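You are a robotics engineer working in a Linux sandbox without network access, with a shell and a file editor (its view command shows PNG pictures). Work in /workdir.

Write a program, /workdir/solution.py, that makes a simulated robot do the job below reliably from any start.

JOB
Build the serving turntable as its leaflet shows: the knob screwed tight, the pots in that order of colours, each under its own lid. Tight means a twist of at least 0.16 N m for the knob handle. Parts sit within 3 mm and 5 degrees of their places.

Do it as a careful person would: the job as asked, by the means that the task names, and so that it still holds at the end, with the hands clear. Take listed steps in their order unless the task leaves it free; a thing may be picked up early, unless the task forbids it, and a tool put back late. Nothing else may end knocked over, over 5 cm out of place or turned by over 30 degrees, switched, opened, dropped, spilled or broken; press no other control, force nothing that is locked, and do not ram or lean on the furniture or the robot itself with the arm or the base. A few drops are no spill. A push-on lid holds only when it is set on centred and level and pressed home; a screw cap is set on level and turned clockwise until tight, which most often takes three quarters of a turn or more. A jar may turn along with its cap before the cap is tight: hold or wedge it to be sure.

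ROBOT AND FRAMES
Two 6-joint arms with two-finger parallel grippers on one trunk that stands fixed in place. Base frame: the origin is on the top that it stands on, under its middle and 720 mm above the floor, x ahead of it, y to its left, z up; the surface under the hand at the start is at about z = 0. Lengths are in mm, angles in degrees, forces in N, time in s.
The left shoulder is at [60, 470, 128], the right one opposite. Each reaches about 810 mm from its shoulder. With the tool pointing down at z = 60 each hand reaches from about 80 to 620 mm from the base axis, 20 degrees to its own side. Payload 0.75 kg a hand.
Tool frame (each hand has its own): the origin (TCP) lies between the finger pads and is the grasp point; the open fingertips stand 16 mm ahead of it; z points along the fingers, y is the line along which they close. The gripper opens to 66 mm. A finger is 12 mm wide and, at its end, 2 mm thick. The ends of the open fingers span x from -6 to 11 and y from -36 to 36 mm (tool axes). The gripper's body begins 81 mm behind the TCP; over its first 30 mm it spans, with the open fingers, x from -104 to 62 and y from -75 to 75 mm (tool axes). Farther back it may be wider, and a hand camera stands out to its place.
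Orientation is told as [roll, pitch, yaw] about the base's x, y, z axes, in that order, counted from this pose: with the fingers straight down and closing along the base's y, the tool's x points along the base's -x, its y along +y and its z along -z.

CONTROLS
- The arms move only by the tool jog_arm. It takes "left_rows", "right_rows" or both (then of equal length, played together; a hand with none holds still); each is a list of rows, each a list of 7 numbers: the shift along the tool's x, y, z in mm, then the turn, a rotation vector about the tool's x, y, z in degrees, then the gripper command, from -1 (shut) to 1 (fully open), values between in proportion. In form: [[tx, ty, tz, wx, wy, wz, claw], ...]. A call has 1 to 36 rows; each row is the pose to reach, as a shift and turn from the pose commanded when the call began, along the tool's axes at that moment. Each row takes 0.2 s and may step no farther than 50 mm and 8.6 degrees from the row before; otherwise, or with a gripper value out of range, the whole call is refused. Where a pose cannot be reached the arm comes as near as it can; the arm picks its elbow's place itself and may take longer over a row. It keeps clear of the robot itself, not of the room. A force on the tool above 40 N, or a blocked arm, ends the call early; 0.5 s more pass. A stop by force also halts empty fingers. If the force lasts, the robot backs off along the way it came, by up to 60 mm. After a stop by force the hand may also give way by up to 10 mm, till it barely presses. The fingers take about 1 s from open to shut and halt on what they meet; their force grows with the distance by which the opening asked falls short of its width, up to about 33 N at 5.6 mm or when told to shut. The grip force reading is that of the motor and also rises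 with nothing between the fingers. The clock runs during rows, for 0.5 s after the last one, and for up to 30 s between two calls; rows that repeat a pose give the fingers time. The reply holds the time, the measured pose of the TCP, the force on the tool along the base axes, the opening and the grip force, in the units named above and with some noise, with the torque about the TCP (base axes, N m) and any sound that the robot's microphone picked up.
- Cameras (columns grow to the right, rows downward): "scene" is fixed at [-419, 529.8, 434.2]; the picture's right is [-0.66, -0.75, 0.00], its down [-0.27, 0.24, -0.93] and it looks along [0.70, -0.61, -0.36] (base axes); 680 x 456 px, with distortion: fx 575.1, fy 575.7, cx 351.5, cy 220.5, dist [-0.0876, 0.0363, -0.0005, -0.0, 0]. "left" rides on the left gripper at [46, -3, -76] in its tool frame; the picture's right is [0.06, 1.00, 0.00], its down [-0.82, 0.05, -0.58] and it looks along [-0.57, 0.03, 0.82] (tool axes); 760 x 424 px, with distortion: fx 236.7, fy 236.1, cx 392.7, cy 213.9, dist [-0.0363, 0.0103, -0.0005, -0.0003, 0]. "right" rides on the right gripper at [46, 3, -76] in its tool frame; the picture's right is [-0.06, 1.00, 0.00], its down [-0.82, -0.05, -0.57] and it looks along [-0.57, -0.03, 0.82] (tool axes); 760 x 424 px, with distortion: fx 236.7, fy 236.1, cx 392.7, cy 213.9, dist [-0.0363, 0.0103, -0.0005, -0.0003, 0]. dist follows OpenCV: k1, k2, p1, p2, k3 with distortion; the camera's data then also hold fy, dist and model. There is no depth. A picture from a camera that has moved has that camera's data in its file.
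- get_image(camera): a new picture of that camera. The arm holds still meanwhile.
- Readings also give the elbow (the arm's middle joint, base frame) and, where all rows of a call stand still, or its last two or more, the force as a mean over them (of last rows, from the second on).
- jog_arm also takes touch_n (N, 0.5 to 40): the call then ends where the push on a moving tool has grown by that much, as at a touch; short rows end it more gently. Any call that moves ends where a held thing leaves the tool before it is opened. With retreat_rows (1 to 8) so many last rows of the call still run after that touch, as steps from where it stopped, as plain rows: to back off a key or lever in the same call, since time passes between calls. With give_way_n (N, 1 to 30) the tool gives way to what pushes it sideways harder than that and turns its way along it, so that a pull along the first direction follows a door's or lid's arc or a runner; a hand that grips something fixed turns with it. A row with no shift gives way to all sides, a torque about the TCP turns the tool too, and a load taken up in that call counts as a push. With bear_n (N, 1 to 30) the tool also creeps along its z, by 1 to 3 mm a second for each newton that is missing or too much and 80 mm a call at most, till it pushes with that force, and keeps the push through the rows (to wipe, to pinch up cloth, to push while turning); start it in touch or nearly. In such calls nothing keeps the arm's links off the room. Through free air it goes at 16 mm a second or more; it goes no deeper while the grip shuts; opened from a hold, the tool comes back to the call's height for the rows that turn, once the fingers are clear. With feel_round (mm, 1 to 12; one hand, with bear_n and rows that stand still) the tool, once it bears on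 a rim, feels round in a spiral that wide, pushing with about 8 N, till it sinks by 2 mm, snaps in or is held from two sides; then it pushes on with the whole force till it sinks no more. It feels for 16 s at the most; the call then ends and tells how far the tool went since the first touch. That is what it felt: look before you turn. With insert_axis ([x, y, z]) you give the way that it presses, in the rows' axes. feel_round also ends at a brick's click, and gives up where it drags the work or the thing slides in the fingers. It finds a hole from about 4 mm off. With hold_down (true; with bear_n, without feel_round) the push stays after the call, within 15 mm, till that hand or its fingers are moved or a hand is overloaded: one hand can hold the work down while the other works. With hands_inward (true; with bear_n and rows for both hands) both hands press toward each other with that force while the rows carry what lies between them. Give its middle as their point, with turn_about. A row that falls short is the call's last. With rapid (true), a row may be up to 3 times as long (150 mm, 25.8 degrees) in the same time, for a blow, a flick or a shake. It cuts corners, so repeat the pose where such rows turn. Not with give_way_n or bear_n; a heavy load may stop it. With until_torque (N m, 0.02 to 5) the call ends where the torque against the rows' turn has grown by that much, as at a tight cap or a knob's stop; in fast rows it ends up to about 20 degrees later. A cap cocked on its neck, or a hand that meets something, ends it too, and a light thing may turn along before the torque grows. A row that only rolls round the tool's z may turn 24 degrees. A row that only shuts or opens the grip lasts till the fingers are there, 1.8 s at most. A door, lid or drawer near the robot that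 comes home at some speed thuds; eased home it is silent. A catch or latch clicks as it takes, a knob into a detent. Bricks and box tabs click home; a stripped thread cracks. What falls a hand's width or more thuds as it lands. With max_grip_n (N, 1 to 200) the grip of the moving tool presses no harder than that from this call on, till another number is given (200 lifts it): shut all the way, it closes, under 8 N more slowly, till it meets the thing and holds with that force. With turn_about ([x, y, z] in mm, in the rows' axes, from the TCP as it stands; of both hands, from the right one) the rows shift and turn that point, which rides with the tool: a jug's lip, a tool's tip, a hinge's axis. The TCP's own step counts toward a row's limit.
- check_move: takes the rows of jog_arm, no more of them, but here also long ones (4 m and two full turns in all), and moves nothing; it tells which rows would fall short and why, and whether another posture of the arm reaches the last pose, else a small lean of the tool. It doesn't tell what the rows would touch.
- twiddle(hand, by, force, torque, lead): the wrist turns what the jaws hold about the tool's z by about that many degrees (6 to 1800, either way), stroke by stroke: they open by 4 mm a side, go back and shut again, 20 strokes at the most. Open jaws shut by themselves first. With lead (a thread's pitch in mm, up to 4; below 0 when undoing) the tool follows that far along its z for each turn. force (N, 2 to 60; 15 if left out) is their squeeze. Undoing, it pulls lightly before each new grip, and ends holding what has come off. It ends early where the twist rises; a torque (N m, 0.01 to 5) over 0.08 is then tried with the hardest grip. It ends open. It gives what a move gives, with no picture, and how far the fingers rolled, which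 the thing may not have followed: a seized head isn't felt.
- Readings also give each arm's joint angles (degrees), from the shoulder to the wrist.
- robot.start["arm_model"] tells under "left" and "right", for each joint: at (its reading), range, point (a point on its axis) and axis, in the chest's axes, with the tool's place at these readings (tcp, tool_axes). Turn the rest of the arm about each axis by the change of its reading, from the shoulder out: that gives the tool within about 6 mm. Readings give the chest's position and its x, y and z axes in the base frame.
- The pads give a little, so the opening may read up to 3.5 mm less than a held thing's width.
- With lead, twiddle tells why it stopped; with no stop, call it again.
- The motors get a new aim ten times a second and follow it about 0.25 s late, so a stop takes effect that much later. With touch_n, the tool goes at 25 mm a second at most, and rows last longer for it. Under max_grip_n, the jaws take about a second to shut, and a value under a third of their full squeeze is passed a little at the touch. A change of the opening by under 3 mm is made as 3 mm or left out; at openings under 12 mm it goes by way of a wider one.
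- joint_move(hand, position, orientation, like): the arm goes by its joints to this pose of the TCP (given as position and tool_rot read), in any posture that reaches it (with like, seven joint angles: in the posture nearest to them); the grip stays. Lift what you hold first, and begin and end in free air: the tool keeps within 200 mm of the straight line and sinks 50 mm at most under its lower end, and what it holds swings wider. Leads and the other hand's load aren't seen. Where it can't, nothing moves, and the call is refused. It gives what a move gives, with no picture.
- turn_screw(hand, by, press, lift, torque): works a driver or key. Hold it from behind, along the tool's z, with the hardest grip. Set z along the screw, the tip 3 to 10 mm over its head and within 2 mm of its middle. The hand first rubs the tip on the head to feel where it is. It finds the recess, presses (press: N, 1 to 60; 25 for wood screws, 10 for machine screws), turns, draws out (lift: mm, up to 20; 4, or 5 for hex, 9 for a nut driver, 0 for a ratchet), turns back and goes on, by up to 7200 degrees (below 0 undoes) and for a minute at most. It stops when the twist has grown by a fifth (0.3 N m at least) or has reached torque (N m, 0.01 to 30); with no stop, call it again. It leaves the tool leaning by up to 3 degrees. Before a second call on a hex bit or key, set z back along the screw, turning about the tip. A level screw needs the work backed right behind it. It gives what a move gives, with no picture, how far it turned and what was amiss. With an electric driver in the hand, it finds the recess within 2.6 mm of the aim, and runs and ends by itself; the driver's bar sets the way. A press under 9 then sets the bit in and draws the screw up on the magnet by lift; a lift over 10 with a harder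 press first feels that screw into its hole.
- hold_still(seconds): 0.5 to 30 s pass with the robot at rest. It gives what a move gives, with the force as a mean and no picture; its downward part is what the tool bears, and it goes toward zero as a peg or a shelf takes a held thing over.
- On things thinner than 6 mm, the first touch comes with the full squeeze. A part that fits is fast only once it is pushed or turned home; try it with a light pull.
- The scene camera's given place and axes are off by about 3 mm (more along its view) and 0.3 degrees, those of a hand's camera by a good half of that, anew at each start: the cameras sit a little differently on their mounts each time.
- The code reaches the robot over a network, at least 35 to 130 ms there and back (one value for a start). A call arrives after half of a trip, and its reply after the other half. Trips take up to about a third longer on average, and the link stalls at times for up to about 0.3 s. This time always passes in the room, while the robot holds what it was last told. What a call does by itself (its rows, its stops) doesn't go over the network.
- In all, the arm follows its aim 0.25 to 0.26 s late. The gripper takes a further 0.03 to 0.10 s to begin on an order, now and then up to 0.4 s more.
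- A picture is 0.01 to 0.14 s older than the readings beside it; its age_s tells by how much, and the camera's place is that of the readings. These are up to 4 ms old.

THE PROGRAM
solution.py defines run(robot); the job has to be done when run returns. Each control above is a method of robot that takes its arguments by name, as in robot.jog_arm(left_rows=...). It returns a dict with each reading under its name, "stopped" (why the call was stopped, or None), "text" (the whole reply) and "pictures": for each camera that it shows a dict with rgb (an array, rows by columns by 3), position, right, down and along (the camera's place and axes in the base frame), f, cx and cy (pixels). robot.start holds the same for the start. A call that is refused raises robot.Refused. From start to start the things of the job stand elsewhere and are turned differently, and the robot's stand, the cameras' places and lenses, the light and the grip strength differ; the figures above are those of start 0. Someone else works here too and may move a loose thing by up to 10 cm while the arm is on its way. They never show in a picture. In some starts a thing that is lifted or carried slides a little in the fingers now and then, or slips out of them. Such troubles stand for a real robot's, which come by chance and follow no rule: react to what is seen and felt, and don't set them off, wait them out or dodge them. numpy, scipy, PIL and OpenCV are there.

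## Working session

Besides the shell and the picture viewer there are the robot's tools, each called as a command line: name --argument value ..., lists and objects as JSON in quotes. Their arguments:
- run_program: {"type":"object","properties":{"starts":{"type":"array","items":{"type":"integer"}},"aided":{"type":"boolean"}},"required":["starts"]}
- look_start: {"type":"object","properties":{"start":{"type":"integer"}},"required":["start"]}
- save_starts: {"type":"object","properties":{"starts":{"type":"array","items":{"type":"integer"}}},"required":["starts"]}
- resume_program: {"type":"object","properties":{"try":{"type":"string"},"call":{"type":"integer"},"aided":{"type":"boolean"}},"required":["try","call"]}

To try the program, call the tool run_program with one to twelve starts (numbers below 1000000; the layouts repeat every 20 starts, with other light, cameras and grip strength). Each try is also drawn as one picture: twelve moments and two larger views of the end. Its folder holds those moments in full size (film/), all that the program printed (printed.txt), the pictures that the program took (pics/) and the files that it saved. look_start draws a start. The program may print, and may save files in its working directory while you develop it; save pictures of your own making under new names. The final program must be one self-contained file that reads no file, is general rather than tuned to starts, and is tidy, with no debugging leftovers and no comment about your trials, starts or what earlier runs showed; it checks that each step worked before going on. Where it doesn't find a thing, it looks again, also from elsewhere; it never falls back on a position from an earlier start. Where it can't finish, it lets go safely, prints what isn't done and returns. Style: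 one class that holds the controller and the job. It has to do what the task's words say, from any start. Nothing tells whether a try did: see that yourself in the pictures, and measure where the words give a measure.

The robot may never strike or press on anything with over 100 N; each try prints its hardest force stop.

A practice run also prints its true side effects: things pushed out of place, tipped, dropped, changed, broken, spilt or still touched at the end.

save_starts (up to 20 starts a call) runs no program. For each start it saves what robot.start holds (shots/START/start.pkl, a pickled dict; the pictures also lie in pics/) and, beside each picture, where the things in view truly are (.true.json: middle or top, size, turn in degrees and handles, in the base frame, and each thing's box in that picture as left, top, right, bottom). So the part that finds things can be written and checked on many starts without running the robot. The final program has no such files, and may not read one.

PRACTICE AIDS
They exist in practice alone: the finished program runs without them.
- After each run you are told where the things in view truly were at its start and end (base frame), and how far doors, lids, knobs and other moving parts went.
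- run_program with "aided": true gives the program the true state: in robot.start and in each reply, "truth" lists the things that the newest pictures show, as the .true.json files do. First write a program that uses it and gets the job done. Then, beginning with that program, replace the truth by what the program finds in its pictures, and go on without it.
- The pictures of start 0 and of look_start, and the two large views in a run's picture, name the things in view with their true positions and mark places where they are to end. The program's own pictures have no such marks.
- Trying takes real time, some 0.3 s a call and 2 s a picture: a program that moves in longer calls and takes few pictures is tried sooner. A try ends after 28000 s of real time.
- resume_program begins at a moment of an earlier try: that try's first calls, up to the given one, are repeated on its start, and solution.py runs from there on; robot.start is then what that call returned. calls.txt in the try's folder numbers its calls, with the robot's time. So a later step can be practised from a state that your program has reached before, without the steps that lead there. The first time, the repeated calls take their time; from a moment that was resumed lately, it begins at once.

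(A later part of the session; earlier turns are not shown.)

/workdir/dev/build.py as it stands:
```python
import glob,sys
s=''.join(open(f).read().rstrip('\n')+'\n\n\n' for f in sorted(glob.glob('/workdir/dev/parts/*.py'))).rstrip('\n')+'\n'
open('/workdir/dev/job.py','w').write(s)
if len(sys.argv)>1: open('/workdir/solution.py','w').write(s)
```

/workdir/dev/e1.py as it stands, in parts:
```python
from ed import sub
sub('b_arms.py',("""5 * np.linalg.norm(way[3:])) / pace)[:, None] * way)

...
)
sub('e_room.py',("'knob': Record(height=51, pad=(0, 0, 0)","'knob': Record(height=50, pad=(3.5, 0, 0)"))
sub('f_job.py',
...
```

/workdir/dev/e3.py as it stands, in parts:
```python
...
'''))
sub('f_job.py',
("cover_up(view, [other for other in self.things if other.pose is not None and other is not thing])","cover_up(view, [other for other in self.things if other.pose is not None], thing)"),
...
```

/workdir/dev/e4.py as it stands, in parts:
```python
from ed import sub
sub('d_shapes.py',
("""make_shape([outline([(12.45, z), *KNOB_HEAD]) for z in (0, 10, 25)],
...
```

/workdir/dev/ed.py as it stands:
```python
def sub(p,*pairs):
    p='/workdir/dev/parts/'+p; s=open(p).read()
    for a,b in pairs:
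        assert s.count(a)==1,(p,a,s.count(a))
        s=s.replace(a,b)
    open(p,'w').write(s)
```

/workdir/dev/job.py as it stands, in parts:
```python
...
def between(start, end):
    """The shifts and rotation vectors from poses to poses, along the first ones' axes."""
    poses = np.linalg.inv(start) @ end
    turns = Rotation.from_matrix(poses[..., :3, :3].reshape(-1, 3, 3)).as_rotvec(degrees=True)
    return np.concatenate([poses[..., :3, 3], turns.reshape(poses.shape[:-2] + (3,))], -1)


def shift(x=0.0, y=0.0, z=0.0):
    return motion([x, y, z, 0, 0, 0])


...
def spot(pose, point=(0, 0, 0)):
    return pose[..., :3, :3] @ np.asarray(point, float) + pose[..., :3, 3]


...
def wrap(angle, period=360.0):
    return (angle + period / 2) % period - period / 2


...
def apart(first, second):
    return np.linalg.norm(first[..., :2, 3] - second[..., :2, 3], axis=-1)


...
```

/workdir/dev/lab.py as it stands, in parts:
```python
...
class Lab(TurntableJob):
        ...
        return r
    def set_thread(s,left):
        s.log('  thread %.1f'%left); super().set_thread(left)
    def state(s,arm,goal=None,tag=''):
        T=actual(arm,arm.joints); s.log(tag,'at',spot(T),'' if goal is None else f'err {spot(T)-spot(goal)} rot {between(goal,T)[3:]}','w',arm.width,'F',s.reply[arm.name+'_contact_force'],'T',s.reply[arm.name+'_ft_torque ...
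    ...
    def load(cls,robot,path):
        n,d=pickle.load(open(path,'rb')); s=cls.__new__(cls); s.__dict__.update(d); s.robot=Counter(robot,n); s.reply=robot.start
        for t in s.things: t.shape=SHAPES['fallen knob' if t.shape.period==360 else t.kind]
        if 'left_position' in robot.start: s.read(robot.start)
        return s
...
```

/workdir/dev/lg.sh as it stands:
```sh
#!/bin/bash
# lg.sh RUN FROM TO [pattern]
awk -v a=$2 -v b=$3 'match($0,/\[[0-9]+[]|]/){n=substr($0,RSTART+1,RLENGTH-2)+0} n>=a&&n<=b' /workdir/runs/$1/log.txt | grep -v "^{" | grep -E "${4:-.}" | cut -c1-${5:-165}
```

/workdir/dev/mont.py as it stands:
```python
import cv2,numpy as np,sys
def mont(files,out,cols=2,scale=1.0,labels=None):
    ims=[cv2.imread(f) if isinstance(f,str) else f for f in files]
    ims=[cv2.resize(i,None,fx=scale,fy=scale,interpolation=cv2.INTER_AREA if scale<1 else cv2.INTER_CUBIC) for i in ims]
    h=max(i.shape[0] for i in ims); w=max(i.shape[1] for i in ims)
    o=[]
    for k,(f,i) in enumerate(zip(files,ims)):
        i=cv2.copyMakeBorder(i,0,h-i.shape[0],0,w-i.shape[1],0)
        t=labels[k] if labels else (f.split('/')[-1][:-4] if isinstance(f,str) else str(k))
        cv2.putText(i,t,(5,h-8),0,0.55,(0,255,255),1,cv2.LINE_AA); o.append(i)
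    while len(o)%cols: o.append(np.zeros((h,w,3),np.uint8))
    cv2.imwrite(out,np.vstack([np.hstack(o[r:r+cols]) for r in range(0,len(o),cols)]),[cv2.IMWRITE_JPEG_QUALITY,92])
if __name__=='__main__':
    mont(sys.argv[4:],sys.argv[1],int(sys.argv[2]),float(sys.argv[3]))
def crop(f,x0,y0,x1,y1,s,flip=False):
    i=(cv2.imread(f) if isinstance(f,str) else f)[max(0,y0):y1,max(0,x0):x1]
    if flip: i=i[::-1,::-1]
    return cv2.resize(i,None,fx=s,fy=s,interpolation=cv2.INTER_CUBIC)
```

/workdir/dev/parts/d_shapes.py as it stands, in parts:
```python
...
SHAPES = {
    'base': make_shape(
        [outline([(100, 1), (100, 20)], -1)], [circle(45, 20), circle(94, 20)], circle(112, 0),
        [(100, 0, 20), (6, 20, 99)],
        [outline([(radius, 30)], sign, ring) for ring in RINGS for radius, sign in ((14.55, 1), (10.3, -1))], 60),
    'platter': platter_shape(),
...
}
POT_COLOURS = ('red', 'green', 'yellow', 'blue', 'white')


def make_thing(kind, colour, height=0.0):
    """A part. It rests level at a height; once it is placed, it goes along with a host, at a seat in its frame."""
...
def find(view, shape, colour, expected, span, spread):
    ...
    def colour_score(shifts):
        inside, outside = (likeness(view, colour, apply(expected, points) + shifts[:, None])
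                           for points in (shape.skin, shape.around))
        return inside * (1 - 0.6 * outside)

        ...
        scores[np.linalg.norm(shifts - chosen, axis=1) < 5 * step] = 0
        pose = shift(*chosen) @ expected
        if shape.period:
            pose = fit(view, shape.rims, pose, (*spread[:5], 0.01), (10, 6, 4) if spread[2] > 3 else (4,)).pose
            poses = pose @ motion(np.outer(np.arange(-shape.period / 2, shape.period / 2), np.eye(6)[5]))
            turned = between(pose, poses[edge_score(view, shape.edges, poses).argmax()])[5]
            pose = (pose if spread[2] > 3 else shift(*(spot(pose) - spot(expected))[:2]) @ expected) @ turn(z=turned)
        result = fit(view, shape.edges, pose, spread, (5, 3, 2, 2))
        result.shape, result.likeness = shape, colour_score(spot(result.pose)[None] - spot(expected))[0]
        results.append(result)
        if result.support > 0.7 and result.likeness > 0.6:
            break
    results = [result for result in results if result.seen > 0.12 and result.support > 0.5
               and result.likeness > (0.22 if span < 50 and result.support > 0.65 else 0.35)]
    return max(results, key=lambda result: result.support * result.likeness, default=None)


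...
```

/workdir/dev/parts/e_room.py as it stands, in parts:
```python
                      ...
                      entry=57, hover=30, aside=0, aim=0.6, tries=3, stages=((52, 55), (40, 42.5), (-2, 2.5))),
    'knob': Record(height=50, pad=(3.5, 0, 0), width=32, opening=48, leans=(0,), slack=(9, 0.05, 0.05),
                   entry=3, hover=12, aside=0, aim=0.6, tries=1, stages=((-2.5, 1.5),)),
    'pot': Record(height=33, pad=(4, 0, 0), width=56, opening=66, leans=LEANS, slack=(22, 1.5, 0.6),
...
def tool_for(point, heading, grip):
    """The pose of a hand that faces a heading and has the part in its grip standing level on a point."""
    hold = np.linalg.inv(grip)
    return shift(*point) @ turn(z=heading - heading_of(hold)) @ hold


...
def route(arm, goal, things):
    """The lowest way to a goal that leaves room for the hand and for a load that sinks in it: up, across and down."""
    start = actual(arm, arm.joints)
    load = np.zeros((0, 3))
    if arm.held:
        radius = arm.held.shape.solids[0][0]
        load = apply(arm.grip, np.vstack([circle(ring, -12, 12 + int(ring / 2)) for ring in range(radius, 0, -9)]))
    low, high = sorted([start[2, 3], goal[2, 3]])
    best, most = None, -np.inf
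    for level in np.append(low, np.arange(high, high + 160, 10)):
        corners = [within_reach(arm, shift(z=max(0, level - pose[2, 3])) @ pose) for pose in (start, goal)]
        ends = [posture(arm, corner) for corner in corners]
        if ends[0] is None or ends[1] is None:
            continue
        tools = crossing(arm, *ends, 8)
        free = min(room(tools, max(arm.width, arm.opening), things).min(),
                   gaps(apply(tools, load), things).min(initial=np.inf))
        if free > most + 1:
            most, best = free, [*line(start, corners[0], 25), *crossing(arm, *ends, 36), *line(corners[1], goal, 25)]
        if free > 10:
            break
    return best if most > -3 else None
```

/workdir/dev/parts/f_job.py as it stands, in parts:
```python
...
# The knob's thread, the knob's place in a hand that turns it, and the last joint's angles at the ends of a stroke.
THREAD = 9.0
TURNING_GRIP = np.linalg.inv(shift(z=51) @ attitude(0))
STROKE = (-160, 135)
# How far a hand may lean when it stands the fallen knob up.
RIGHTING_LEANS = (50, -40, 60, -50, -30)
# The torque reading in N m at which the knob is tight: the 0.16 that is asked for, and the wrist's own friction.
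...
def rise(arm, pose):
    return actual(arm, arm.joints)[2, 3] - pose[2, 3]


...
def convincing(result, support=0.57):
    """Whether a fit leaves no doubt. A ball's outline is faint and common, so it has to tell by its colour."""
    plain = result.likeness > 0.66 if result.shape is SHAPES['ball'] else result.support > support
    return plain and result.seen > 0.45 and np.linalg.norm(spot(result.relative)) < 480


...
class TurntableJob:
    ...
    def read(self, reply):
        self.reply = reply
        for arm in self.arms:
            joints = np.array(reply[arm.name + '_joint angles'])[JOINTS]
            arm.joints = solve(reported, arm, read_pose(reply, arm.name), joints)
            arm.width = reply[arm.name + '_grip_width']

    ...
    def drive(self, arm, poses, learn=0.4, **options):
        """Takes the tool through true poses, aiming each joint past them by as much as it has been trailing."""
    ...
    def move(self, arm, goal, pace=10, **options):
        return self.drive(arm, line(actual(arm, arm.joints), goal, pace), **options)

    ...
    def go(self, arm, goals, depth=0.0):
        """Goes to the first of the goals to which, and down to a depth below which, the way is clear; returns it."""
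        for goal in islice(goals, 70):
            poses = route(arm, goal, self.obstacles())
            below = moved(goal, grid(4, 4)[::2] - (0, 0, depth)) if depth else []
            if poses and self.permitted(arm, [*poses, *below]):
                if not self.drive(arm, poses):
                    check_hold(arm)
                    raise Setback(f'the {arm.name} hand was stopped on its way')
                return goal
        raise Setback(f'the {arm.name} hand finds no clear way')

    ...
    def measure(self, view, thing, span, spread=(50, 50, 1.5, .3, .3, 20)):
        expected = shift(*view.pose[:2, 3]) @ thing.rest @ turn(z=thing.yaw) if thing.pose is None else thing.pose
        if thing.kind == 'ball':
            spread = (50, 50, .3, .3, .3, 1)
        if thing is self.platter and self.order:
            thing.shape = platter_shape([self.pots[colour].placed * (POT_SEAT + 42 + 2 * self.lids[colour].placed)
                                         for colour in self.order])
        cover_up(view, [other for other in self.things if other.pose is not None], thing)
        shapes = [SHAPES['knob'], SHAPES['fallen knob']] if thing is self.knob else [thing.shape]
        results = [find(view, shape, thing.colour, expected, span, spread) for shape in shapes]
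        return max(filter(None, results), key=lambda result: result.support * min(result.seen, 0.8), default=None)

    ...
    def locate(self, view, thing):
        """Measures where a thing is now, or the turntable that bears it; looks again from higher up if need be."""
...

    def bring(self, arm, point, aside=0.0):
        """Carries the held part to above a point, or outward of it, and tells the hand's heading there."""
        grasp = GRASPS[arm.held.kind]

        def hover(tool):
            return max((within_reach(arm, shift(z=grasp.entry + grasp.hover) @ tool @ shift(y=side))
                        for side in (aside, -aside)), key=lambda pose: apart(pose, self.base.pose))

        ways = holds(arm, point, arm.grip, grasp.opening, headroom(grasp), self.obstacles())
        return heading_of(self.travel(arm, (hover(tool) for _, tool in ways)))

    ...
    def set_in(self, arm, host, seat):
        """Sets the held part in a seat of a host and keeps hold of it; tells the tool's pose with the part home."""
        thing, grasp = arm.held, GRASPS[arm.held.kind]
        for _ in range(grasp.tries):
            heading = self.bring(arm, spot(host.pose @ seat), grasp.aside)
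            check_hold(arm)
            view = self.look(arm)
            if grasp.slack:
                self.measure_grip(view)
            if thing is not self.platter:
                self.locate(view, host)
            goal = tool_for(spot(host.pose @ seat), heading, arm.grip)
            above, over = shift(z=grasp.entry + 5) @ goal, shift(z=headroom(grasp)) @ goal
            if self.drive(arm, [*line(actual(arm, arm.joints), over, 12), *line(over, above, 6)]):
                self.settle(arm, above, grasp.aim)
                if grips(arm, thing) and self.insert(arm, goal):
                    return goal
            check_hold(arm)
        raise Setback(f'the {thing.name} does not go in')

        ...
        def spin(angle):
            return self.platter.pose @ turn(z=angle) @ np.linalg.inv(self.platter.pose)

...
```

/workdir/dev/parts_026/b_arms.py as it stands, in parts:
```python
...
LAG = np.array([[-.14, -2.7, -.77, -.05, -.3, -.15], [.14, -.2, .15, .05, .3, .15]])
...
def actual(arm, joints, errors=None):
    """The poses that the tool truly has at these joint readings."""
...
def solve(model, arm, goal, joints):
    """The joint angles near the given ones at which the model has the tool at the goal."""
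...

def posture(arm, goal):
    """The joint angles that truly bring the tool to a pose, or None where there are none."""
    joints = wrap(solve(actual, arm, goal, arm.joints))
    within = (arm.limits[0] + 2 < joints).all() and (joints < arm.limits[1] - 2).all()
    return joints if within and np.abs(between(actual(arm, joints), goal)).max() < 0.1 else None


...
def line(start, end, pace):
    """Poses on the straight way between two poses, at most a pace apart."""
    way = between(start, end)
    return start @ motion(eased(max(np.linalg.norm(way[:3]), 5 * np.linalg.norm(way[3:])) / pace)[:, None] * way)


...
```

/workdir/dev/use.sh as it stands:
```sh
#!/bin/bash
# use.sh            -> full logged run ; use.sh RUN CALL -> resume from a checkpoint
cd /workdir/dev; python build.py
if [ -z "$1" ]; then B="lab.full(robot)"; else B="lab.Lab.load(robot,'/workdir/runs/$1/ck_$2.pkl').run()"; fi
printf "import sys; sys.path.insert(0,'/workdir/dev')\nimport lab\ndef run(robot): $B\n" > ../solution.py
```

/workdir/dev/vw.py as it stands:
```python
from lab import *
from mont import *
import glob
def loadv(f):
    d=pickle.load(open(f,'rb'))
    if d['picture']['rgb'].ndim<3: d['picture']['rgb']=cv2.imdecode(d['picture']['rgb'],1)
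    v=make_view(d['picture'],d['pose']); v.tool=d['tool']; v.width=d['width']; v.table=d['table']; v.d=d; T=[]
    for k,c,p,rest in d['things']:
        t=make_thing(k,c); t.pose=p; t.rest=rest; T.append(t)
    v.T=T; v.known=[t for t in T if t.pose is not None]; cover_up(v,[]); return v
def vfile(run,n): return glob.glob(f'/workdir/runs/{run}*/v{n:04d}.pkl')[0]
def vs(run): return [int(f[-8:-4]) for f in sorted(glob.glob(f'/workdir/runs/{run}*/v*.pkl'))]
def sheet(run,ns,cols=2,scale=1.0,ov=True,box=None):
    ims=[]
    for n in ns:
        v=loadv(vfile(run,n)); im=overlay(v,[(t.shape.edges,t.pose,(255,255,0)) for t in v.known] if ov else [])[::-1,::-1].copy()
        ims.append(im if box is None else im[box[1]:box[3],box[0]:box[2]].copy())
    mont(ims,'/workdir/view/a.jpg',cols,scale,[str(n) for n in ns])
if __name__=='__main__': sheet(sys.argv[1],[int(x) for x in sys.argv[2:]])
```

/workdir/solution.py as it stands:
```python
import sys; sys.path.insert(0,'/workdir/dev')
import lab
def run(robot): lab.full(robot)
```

```bash
cd /workdir/dev; python - <<'E'
from vw import *
import re
for run in ('027_start11','027_start12','027_start13'):
    fs=sorted(glob.glob(f'/workdir/runs/{run}/ck_*.pkl'),key=lambda f:int(f.split('_')[-1][:-4]))
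    for f in fs[8:]:
        n,d=pickle.load(open(f,'rb')); print(run[-2:],n,d['right'].lag.round(2).tolist())
E
./lg.sh 027_start11 380 560 "look|shut|insert .* at|down at" 130 | tail -50
```

```text
11 231 [[-0.15, -2.67, -0.51, -0.02, -0.24, -0.19], [0.02, -0.19, -0.03, 0.09, 0.16, 0.03]]
11 265 [[-0.15, -2.67, -0.51, -0.02, -0.24, -0.19], [0.02, -0.19, -0.03, 0.09, 0.16, 0.03]]
11 282 [[-0.1, -2.89, -0.57, -0.22, -0.2, -0.12], [0.21, -0.75, 0.15, 0.02, 0.13, 0.17]]
11 303 [[-0.13, -2.89, -0.71, -0.22, -0.25, -0.26], [0.18, -0.21, -0.02, 0.06, 0.26, 0.2]]
11 388 [[-0.19, -2.69, -1.1, -0.18, -0.03, -0.3], [0.13, -0.11, 0.04, 0.13, 0.64, 0.32]]
11 406 [[-0.09, -2.65, -0.9, -0.23, -0.22, -0.17], [0.13, -0.29, 0.13, 0.14, 0.43, 0.36]]
11 424 [[-0.1, -2.74, -0.67, -0.23, -0.14, -0.17], [0.12, -0.15, 0.01, 0.2, 0.12, 0.26]]
11 441 [[-0.06, -2.63, -0.85, -0.13, -0.15, -0.07], [0.09, -0.18, 0.02, 0.07, 0.23, 0.31]]
11 450 [[-0.06, -2.58, -0.93, -0.11, 0.1, -0.08], [0.08, -0.04, -0.23, 0.09, 0.38, 0.31]]
11 470 [[-0.09, -2.6, -0.83, -0.06, 0.04, -0.13], [0.08, -0.18, -0.05, 0.11, 0.29, 0.24]]
11 486 [[-0.05, -2.65, -0.78, -0.06, -0.04, 0.17], [0.11, -0.26, -0.04, -0.11, 0.16, 0.21]]
11 506 [[0.09, -2.65, -0.8, -0.06, 0.01, 0.11], [0.19, -0.14, -0.02, 0.04, 0.2, 0.27]]
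11 524 [[0.03, -2.62, -0.82, -0.09, -0.29, 0.15], [0.19, 0.09, -0.02, 0.03, 0.19, 0.27]]
11 545 [[-0.05, -2.46, -1.03, -0.09, -0.28, -0.08], [0.05, 0.73, -0.06, 0.13, 0.35, 0.27]]
11 550 [[-0.03, -2.44, -1.04, -0.0, -0.08, -0.04], [0.07, 0.45, -0.18, 0.08, 0.34, 0.27]]
11 561 [[-0.01, -2.56, -0.81, -0.03, -0.17, -0.04], [0.11, 0.04, -0.07, 0.06, 0.13, 0.25]]
11 562 [[-0.01, -2.43, -0.86, -0.03, -0.17, -0.04], [0.11, 0.04, -0.07, 0.06, 0.24, 0.32]]
11 563 [[-0.01, -2.43, -0.86, -0.03, -0.17, -0.04], [0.11, 0.04, -0.07, 0.06, 0.24, 0.32]]
11 564 [[-0.01, -2.43, -0.86, -0.03, -0.17, -0.04], [0.11, 0.04, -0.07, 0.06, 0.24, 0.32]]
11 565 [[-0.01, -2.43, -0.86, -0.03, -0.17, -0.04], [0.11, 0.04, -0.07, 0.06, 0.24, 0.32]]
11 566 [[-0.01, -2.43, -0.86, -0.03, -0.17, -0.04], [0.11, 0.04, -0.07, 0.06, 0.24, 0.32]]
11 567 [[-0.01, -2.43, -0.86, -0.03, -0.17, -0.04], [0.11, 0.04, -0.07, 0.06, 0.24, 0.32]]
11 568 [[-0.01, -2.43, -0.86, -0.03, -0.17, -0.04], [0.11, 0.04, -0.07, 0.06, 0.24, 0.32]]
12 241 [[-0.14, -3.03, -0.77, -0.06, -0.23, -0.09], [0.0, 0.15, -0.12, 0.04, 0.32, 0.14]]
12 327 [[-0.15, -2.56, -1.0, -0.09, -0.07, -0.04], [0.21, -0.01, 0.11, 0.08, 0.55, 0.28]]
12 344 [[-0.08, -2.68, -0.77, -0.07, -0.19, 0.09], [0.23, -0.23, 0.12, 0.03, 0.37, 0.15]]
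12 359 [[-0.04, -2.71, -0.63, -0.05, -0.17, 0.09], [0.23, -0.15, 0.05, 0.03, 0.24, 0.26]]
12 375 [[-0.07, -2.71, -0.65, -0.01, -0.32, 0.03], [0.23, -0.2, 0.11, -0.02, 0.29, 0.09]]
12 395 [[-0.07, -2.64, -0.76, -0.01, -0.21, -0.05], [0.21, -0.19, -0.05, -0.08, 0.29, 0.09]]
12 404 [[-0.12, -2.53, -0.9, -0.01, -0.06, -0.08], [0.21, -0.14, -0.1, -0.0, 0.46, -0.02]]
12 420 [[-0.11, -2.6, -0.8, -0.01, -0.09, -0.08], [0.21, -0.1, -0.1, -0.01, 0.34, 0.04]]
12 442 [[-0.04, -2.84, -0.58, 0.08, -0.18, -0.01], [0.21, -0.18, 0.07, -0.01, 0.17, 0.08]]
12 461 [[-0.03, -2.68, -0.81, -0.05, -0.2, 0.07], [0.21, -0.01, 0.12, -0.01, 0.42, 0.14]]
12 481 [[-0.04, -2.66, -0.74, -0.05, -0.22, 0.1], [0.26, 0.28, 0.13, -0.03, 0.39, -0.04]]
12 488 [[-0.15, -2.96, -0.71, -0.05, -0.23, -0.14], [0.26, 0.2, 0.12, -0.01, 0.36, -0.04]]
12 510 [[-0.13, -2.91, -0.57, -0.02, -0.29, -0.1], [0.26, 0.86, 0.12, 0.02, 0.13, 0.04]]
12 520 [[-0.18, -2.8, -0.6, 0.0, -0.23, -0.05], [0.26, 0.27, 0.11, 0.05, 0.24, 0.04]]
12 542 [[-0.08, -2.82, -0.36, -0.06, -0.25, -0.07], [0.26, 0.05, 0.18, 0.1, 0.02, -0.05]]
13 226 [[-0.15, -2.58, -0.62, -0.0, -0.57, -0.25], [0.18, -0.29, 0.55, 0.06, 0.14, 0.2]]
13 241 [[-0.14, -2.58, -0.94, -0.01, -0.5, -0.25], [0.18, -0.1, 0.3, 0.06, 0.39, 0.2]]
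13 334 [[-0.14, -2.45, -0.94, -0.03, -0.15, -0.16], [0.24, -0.11, 0.04, 0.12, 0.42, 0.16]]
13 353 [[-0.06, -2.66, -0.83, -0.06, -0.33, -0.06], [0.24, -0.21, 0.11, 0.12, 0.29, 0.11]]
13 371 [[-0.15, -2.58, -0.86, -0.11, -0.27, -0.12], [0.16, -0.22, 0.22, 0.12, 0.16, 0.11]]
13 392 [[-0.2, -2.53, -0.78, -0.06, -0.14, -0.07], [0.16, -0.13, -0.04, 0.05, 0.2, 0.03]]
13 401 [[-0.2, -2.5, -0.58, -0.03, 0.04, 0.03], [0.12, -0.11, -0.19, 0.06, -0.05, 0.03]]
13 417 [[-0.31, -2.44, -0.59, -0.03, 0.08, -0.18], [0.12, -0.02, -0.29, 0.17, 0.01, -0.09]]
13 437 [[-0.17, -2.52, -0.54, -0.02, -0.11, -0.14], [0.14, -0.26, -0.1, 0.29, -0.08, 0.01]]
13 458 [[-0.16, -2.48, -0.63, -0.01, -0.2, -0.13], [0.14, 0.23, 0.01, 0.23, 0.03, 0.01]]
13 479 [[-0.14, -2.77, -0.0, 0.01, -0.3, -0.11], [0.14, -0.46, 0.17, 0.2, -0.28, -0.01]]
13 500 [[-0.07, -2.82, -0.16, -0.01, -0.35, -0.01], [0.05, -0.3, 0.3, 0.2, -0.18, -0.11]]
13 512 [[-0.18, -2.6, -0.48, -0.12, -0.2, -0.2], [0.05, -0.18, -0.04, 0.29, 0.12, -0.11]]
13 534 [[-0.19, -2.6, -0.53, -0.09, -0.33, -0.24], [0.05, -0.16, 0.1, 0.29, 0.05, -0.11]]
13 555 [[-0.3, -2.54, -0.53, 0.06, -0.31, -0.3], [0.05, 0.03, 0.02, 0.28, -0.05, -0.13]]
[421|600s]     down at [281.9 -32.7  83.6] err [-0.3  0.2  0.2] rot [-0.   0.1 -0. ] w 54.5 F [0.6, 1.1, 10.8] T [-0.32, -0.14, -0
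[424|604s] look right [282.8 -32.5 122. ]
[427|608s] look right [ 436.1 -275.1   70.9]
[429|612s] shut on red pot lean 0 j6 -1 in tool [ 4.4 -0.9 -0.9]
[434|618s] look right [425.8 -74.3 114.6]
[436|622s] insert red pot at [425.9 -73.4  96.6] err [ 0.1  0.3 12.3] rot [0.3 0.6 0. ] w 54.3 F [-7.2, -7.0, -3.3] T [0.08, -0.13
[437|623s]     down at [426.2 -73.6  88.2] err [0.4 0.2 4. ] rot [ 0.  -0.1  0.1] w 54.3 F [8.7, 8.4, -0.5] T [-0.08, 0.14, -0.02]
[438|625s]     down at [426.5 -73.   86.4] err [0.7 0.7 2.2] rot [-0.2 -0.3  0.1] w 54.3 F [5.8, 5.7, 11.7] T [-0.4, 0.1, -0.01]
[441|629s] look right [427.1 -74.3 124.3]
[444|633s] look right [282.9 -35.2 121.2]
[445|635s] shut on yellow pot lean 0 j6 20 in tool [ 4.2 -0.6  0.3]
[450|646s] look right [400.8 -91.5 121.3]
[453|651s] look right [ 405.1 -176.1   69.9]
[454|654s] shut on white pot lean 0 j6 -50 in tool [3.6 0.3 0.5]
[459|664s] look right [285.   -9.2 117.7]
[465|671s] insert white pot at [288.   -7.8  97.4] err [ 0.1 -0.3 12.5] rot [0.3 0.4 0.1] w 54.9 F [-4.4, -7.9, -1.9] T [0.16, -0.
[466|673s]     down at [288.9  -8.2  87.1] err [ 1.  -0.7  2.2] rot [0.3 0.3 0.2] w 54.9 F [0.0, 1.7, 1.6] T [-0.11, 0.1, -0.03]
[467|674s]     down at [289.2  -7.7  85.5] err [ 1.3 -0.2  0.6] rot [-0.3 -0.1 -0.1] w 54.9 F [5.2, 10.0, 1.4] T [-0.17, 0.04, 0.0
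[470|678s] look right [289.   -7.4 123.4]
[473|683s] look right [ 548.  -179.4   72. ]
[474|686s] shut on blue pot lean 30 j6 -21 in tool [ 4.1  0.3 -1. ]
[479|694s] look right [315.6 -94.  118.7]
[481|697s] insert blue pot at [315.2 -91.7  96.9] err [-0.6 -0.6 11.9] rot [0.  0.6 0.2] w 54.7 F [0.6, -0.3, -3.9] T [0.11, -0.05
[482|698s]     down at [315.2 -90.9  88.5] err [-0.6  0.2  3.5] rot [-0.1  0.4  0.1] w 54.7 F [0.2, 0.8, 1.6] T [-0.09, 0.06, 0.0]
[483|700s]     down at [316.5 -90.9  85.3] err [0.7 0.2 0.3] rot [-0.1  0.2  0. ] w 54.7 F [-3.1, -4.0, 10.2] T [-0.33, -0.01, -0.
[486|704s] look right [317.1 -91.1 122. ]
[489|709s] look right [ 247.5 -376.5   72.7]
[492|714s] shut on yellow lid lean 0 j6 -0 in tool [ 4.1 -0.7  8.7]
[497|721s] look right [ 454.6 -132.5  164. ]
[501|728s] insert yellow lid at [407.4 -89.4 131.8] err [-0.3  0.5 11.2] rot [-0.  -0.2 -0.1] w 14.4 F [-7.3, -6.9, -2.7] T [0.09,
[502|730s]     down at [407.  -90.  122.7] err [-0.7 -0.1  2.1] rot [-0.   0.  -0.1] w 14.4 F [0.6, 1.8, 2.5] T [-0.1, 0.06, -0.01
[503|731s]     down at [407.7 -89.6 120.1] err [ 0.   0.3 -0.4] rot [-0.  -0.4 -0.1] w 14.4 F [0.9, 1.5, 10.9] T [0.05, -0.02, 0.0
[506|735s] look right [407.9 -90.2 148. ]
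[509|739s] look right [ 157.  -121.6   73.1]
[510|742s] shut on blue lid lean 0 j6 -0 in tool [ 3.3 -0.4  9.4]
[515|748s] look right [263.2 -57.  164.9]
[519|755s] insert blue lid at [316.  -91.  131.3] err [ 0.2 -0.5 11.1] rot [-0.1  0.5  0.2] w 14.4 F [-3.9, -5.4, -1.9] T [-0.08, 
[520|756s]     down at [316.8 -90.  121.8] err [1.  0.5 1.7] rot [-0.1  0.1  0. ] w 14.4 F [0.4, 0.9, 1.6] T [-0.11, 0.09, 0.0]
[521|757s]     down at [316.6 -89.6 120.8] err [0.8 0.9 0.6] rot [ 0.1 -0.4 -0. ] w 14.4 F [4.6, 6.6, 2.2] T [-0.19, 0.1, 0.03]
[524|761s] look right [316.6 -89.7 146. ]
[527|766s] look right [ 153.7 -352.4   72. ]
[528|768s] shut on white lid lean 0 j6 0 in tool [ 4.3 -0.7  9.6]
[533|777s] look right [231.8  21.6 157.2]
[540|786s] insert white lid at [287.6  -4.3 132. ] err [-0.1  0.2 11.1] rot [-0.2 -0.1 -0.1] w 14.6 F [5.6, 10.5, 0.9] T [-0.14, -
[541|788s]     down at [288.4  -3.6 121.7] err [0.7 0.8 0.7] rot [-0.2  0.2  0. ] w 14.6 F [1.2, 3.1, 5.9] T [-0.17, 0.07, -0.03]
[542|789s]     down at [288.3  -4.7 121.5] err [ 0.6 -0.3  0.5] rot [-0.  -0.4 -0. ] w 14.6 F [2.9, 5.7, 2.9] T [0.0, 0.11, 0.02]
[545|792s] look right [288.2  -5.6 146.9]
[548|796s] look right [406.5 -90.4 113.3]
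[553|805s] look right [408.5 -94.7 117.3]
[555|808s] shut on yellow pot lean 1 j6 49 in tool [3.9 0.3 0.2]
```

```bash
cd /workdir/dev; python - <<'E'
from ed import sub
sub('b_arms.py',('''def posture(arm, goal):
    """The joint angles that truly bring the tool to a pose, or None where there are none."""
    joints = wrap(solve(actual, arm, goal, arm.joints))
    within = (arm.limits[0] + 2 < joints).all() and (joints < arm.limits[1] - 2).all()
''','''def posture(arm, goal, margin=2):
    """The joint angles that truly bring the tool to a pose, or None where none keep a margin from their limits."""
    joints = wrap(solve(actual, arm, goal, arm.joints))
    within = (arm.limits[0] + margin < joints).all() and (joints < arm.limits[1] - margin).all()
'''))
sub('d_shapes.py',("""        result.shape, result.likeness = shape, colour_score(spot(result.pose)[None] - spot(expected))[0]
""","""        result.shape, result.colour = shape, colour
        result.likeness = colour_score(spot(result.pose)[None] - spot(expected))[0]
"""),
("""POT_COLOURS = ('red', 'green', 'yellow', 'blue', 'white')
""","""POT_COLOURS = ('red', 'green', 'yellow', 'blue', 'white')
# How well the colour has to match on parts whose outline alone says little.
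LEAST_LIKENESS = {'steel': 0.66, 'walnut': 0.52}
"""))
sub('e_room.py',("ends = [posture(arm, corner) for corner in corners]","ends = posture(arm, corners[0], -3), posture(arm, corners[1])"),
("leans=(0,), slack=(9, 0.05, 0.05),","leans=(0,), slack=None,"),
("stages=((-2.5, 1.5),)","stages=((-2.5, 1.2),)"))
sub('f_job.py',('''    """Whether a fit leaves no doubt. A ball's outline is faint and common, so it has to tell by its colour."""
    plain = result.likeness > 0.66 if result.shape is SHAPES['ball'] else result.support > support
    return plain and result.seen > 0.45 and np.linalg.norm(spot(result.relative)) < 480
''','''    return result.seen > 0.45 and result.support > support and np.linalg.norm(spot(result.relative)) < 480 \\
        and result.likeness > LEAST_LIKENESS.get(result.colour, 0)
'''),
("""THREAD = 9.0
""","""THREAD = 9.0
"""),
("""# How far a hand may lean when it stands the fallen knob up.
""","""# How far the spindle's end stands above the start of the thread.
SPINDLE_END = 3.5
# How far a hand may lean when it stands the fallen knob up.
"""),
("""        if thing.kind == 'ball':
            spread = (50, 50, .3, .3, .3, 1)
""","""        if thing.kind in ('ball', 'knob'):
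            spread = (50, 50, .3, .3, .3, 20)
"""),
('''        """Goes to the first of the goals to which, and down to a depth below which, the way is clear; returns it."""
''','''        """Goes to the first of the goals to which, and down to a depth below which, the way is clear; returns it."""
        if not arm.held:
            arm.lag = (arm.lag + LAG) / 2
'''),
("""        if not self.drive(arm, [*line(actual(arm, arm.joints), above, 6), *line(above, goal, 9)]) \\
                or np.linalg.norm(between(actual(arm, arm.joints), goal)[:3]) > 7:
""","""        if not self.drive(arm, [*line(actual(arm, arm.joints), above, 6), *line(above, goal, 9)]) \\
                or max(rise(arm, goal), apart(actual(arm, arm.joints), goal)) > 7:
"""),
('''    def bring(self, arm, point, aside=0.0):
''','''    def feel_grip(self, arm, goal):
        """Rests the rim of the knob's foot on the spindle's end to learn how low the knob sits in the fingers."""
        for height, learn in ((15, 0.4), (-4, 0)):
            self.move(arm, shift(z=height) @ goal @ shift(y=7), 4, learn=learn)
        arm.grip = shift(z=rise(arm, goal) - SPINDLE_END) @ arm.grip

    def bring(self, arm, point, aside=0.0):
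'''),
("""                self.locate(view, host)
            goal = tool_for(""","""                self.locate(view, host)
            if thing is self.knob:
                self.feel_grip(arm, tool_for(spot(host.pose @ seat), heading, arm.grip))
            goal = tool_for("""),
("""        start = actual(arm, arm.joints)
        self.drive(arm, [spin(angle * share)""","""        start, angle = actual(arm, arm.joints), np.clip(angle, arm.joints[5] - 145, arm.joints[5] + 145)
        self.drive(arm, [spin(angle * share)"""))
s=open('lab.py').read()
s=s.replace("    def set_thread(s,left):","""    def feel_grip(s,arm,goal):
        super().feel_grip(arm,goal); s.state(arm,goal,'feel')
    def set_thread(s,left):""")
open('lab.py','w').write(s)
E
./use.sh 027_start14 231; cat ../solution.py; ls ../runs/027_start14/ck_* ../runs/027_start11/ck_5*
```

```text
import sys; sys.path.insert(0,'/workdir/dev')
import lab
def run(robot): lab.Lab.load(robot,'/workdir/runs/027_start14/ck_231.pkl').run()
../runs/027_start11/ck_506.pkl
../runs/027_start11/ck_524.pkl
../runs/027_start11/ck_545.pkl
../runs/027_start11/ck_550.pkl
../runs/027_start11/ck_561.pkl
../runs/027_start11/ck_562.pkl
../runs/027_start11/ck_563.pkl
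../runs/027_start11/ck_564.pkl
../runs/027_start11/ck_565.pkl
../runs/027_start11/ck_566.pkl
../runs/027_start11/ck_567.pkl
../runs/027_start11/ck_568.pkl
../runs/027_start14/ck_0.pkl
../runs/027_start14/ck_114.pkl
../runs/027_start14/ck_135.pkl
../runs/027_start14/ck_152.pkl
../runs/027_start14/ck_166.pkl
../runs/027_start14/ck_185.pkl
../runs/027_start14/ck_214.pkl
../runs/027_start14/ck_231.pkl
../runs/027_start14/ck_268.pkl
../runs/027_start14/ck_305.pkl
../runs/027_start14/ck_309.pkl
../runs/027_start14/ck_313.pkl
../runs/027_start14/ck_317.pkl
../runs/027_start14/ck_321.pkl
../runs/027_start14/ck_325.pkl
../runs/027_start14/ck_97.pkl
```

resume_program --try "027_start14" --call 231

```text
start 14: the program ran to its end; ended at 788 s after 304 calls; force stops 0; side effects: none; picture: runs/028_start14/film.png
truly, at the start (base frame, mm): turntable base middle [350.0, 2.0, 50.0], turned -90.0 degrees; steel ball middle [204.0, 292.0, 21.0], turned -113.0 degrees; steel ball middle [184.0, 244.0, 21.0], turned -113.0 degrees; steel ball middle [164.0, 196.0, 21.0], turned -113.0 degrees; steel ball middle [143.0, 148.0, 21.0], turned -113.0 degrees; steel ball middle [123.0, 100.0, 21.0], turned -113.0 degrees; steel ball middle [103.0, 52.0, 21.0], turned -113.0 degrees; platter middle [370.0, 259.0, 22.0], turned -90.0 degrees; relish pot middle [383.0, -174.0, 21.0], turned -91.0 degrees; relish pot middle [488.0, -182.0, 21.0], turned -85.0 degrees; pot lid middle [143.0, -77.0, 16.0], turned -66.0 degrees; relish pot middle [298.0, -166.0, 21.0], turned -87.0 degrees; pot lid middle [247.0, -380.0, 16.0], turned -101.0 degrees; relish pot middle [523.0, -275.0, 21.0], turned -63.0 degrees; pot lid middle [207.0, -192.0, 16.0], turned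 -87.0 degrees; relish pot middle [391.0, -277.0, 21.0], turned -109.0 degrees
truly, at the end (base frame, mm): turntable base middle [335.0, -12.0, 50.0], turned -108.0 degrees; platter middle [334.0, -12.0, 64.0], turned -139.0 degrees; relish pot middle [406.0, 18.0, 73.0], turned 82.0 degrees; pot lid middle [406.0, 18.0, 102.0], turned 123.0 degrees; relish pot middle [328.0, 65.0, 73.0], turned -173.0 degrees; pot lid middle [328.0, 66.0, 102.0], turned 134.0 degrees; relish pot middle [260.0, 6.0, 73.0], turned -110.0 degrees; pot lid middle [260.0, 6.0, 102.0], turned 140.0 degrees; relish pot middle [296.0, -77.0, 73.0], turned -36.0 degrees; pot lid middle [296.0, -77.0, 102.0], turned -90.0 degrees; relish pot middle [386.0, -70.0, 73.0], turned -137.0 degrees; pot lid middle [386.0, -70.0, 102.0], turned -99.0 degrees; knob handle middle [335.0, -12.0, 114.0], turned -113.0 degrees; rosette middle [340.0, 530.0, 8.0], turned -90.0 degrees; rosette middle [400.0, 530.0, 8.0], turned -90.0 degrees; ceiling beam middle [320.0, 591.0, 15.0], turned 0.0 degrees
[456] Setback: the white lid is not where it was
The turntable is built.
```

```bash
cd /workdir/dev; ./lg.sh 028_start14 231 275 "knob|feel|down|spiral|thread" 170; ./use.sh
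```

```text
[234|313s]   see knob [ 400.4 -352.8   -0.1] seen 1.00 sup 0.73 like 0.67 tilt 0.2 d=[-0.5 -1.4 -0.1]
[236|316s] shut on knob lean 0 j6 -1 in tool [ 4.  -0.2 -0.1]
[243|327s] feel at [336.2  -4.5 148.9] err [-6.6  3.3  3. ] rot [ 0.1 -0.6  0.2] w 30.4 F [4.5, 8.6, 6.7] T [-0.31, 0.18, -0.01]
[250|335s] insert knob at [343.2  -7.6 151.7] err [0.3 0.3 6.3] rot [-0.1  0.1  0.1] w 30.4 F [-6.0, -10.3, -4.1] T [0.15, -0.11, 0.03]
[251|337s]     down at [343.6  -7.8 144.9] err [ 0.7 -0.  -0.5] rot [-0.1 -0.3  0.1] w 30.4 F [6.9, 10.0, 2.6] T [-0.18, 0.19, -0.02]
[255|340s]   thread 6.3
[262|348s]   thread 7.0
[263|349s] shut on knob lean 0 j6 -160 in tool [-0.4 -0.6  0. ]
[269|362s]   thread 5.9
[273|366s] shut on knob lean 0 j6 -160 in tool [0.2 0.3 1.2]
```

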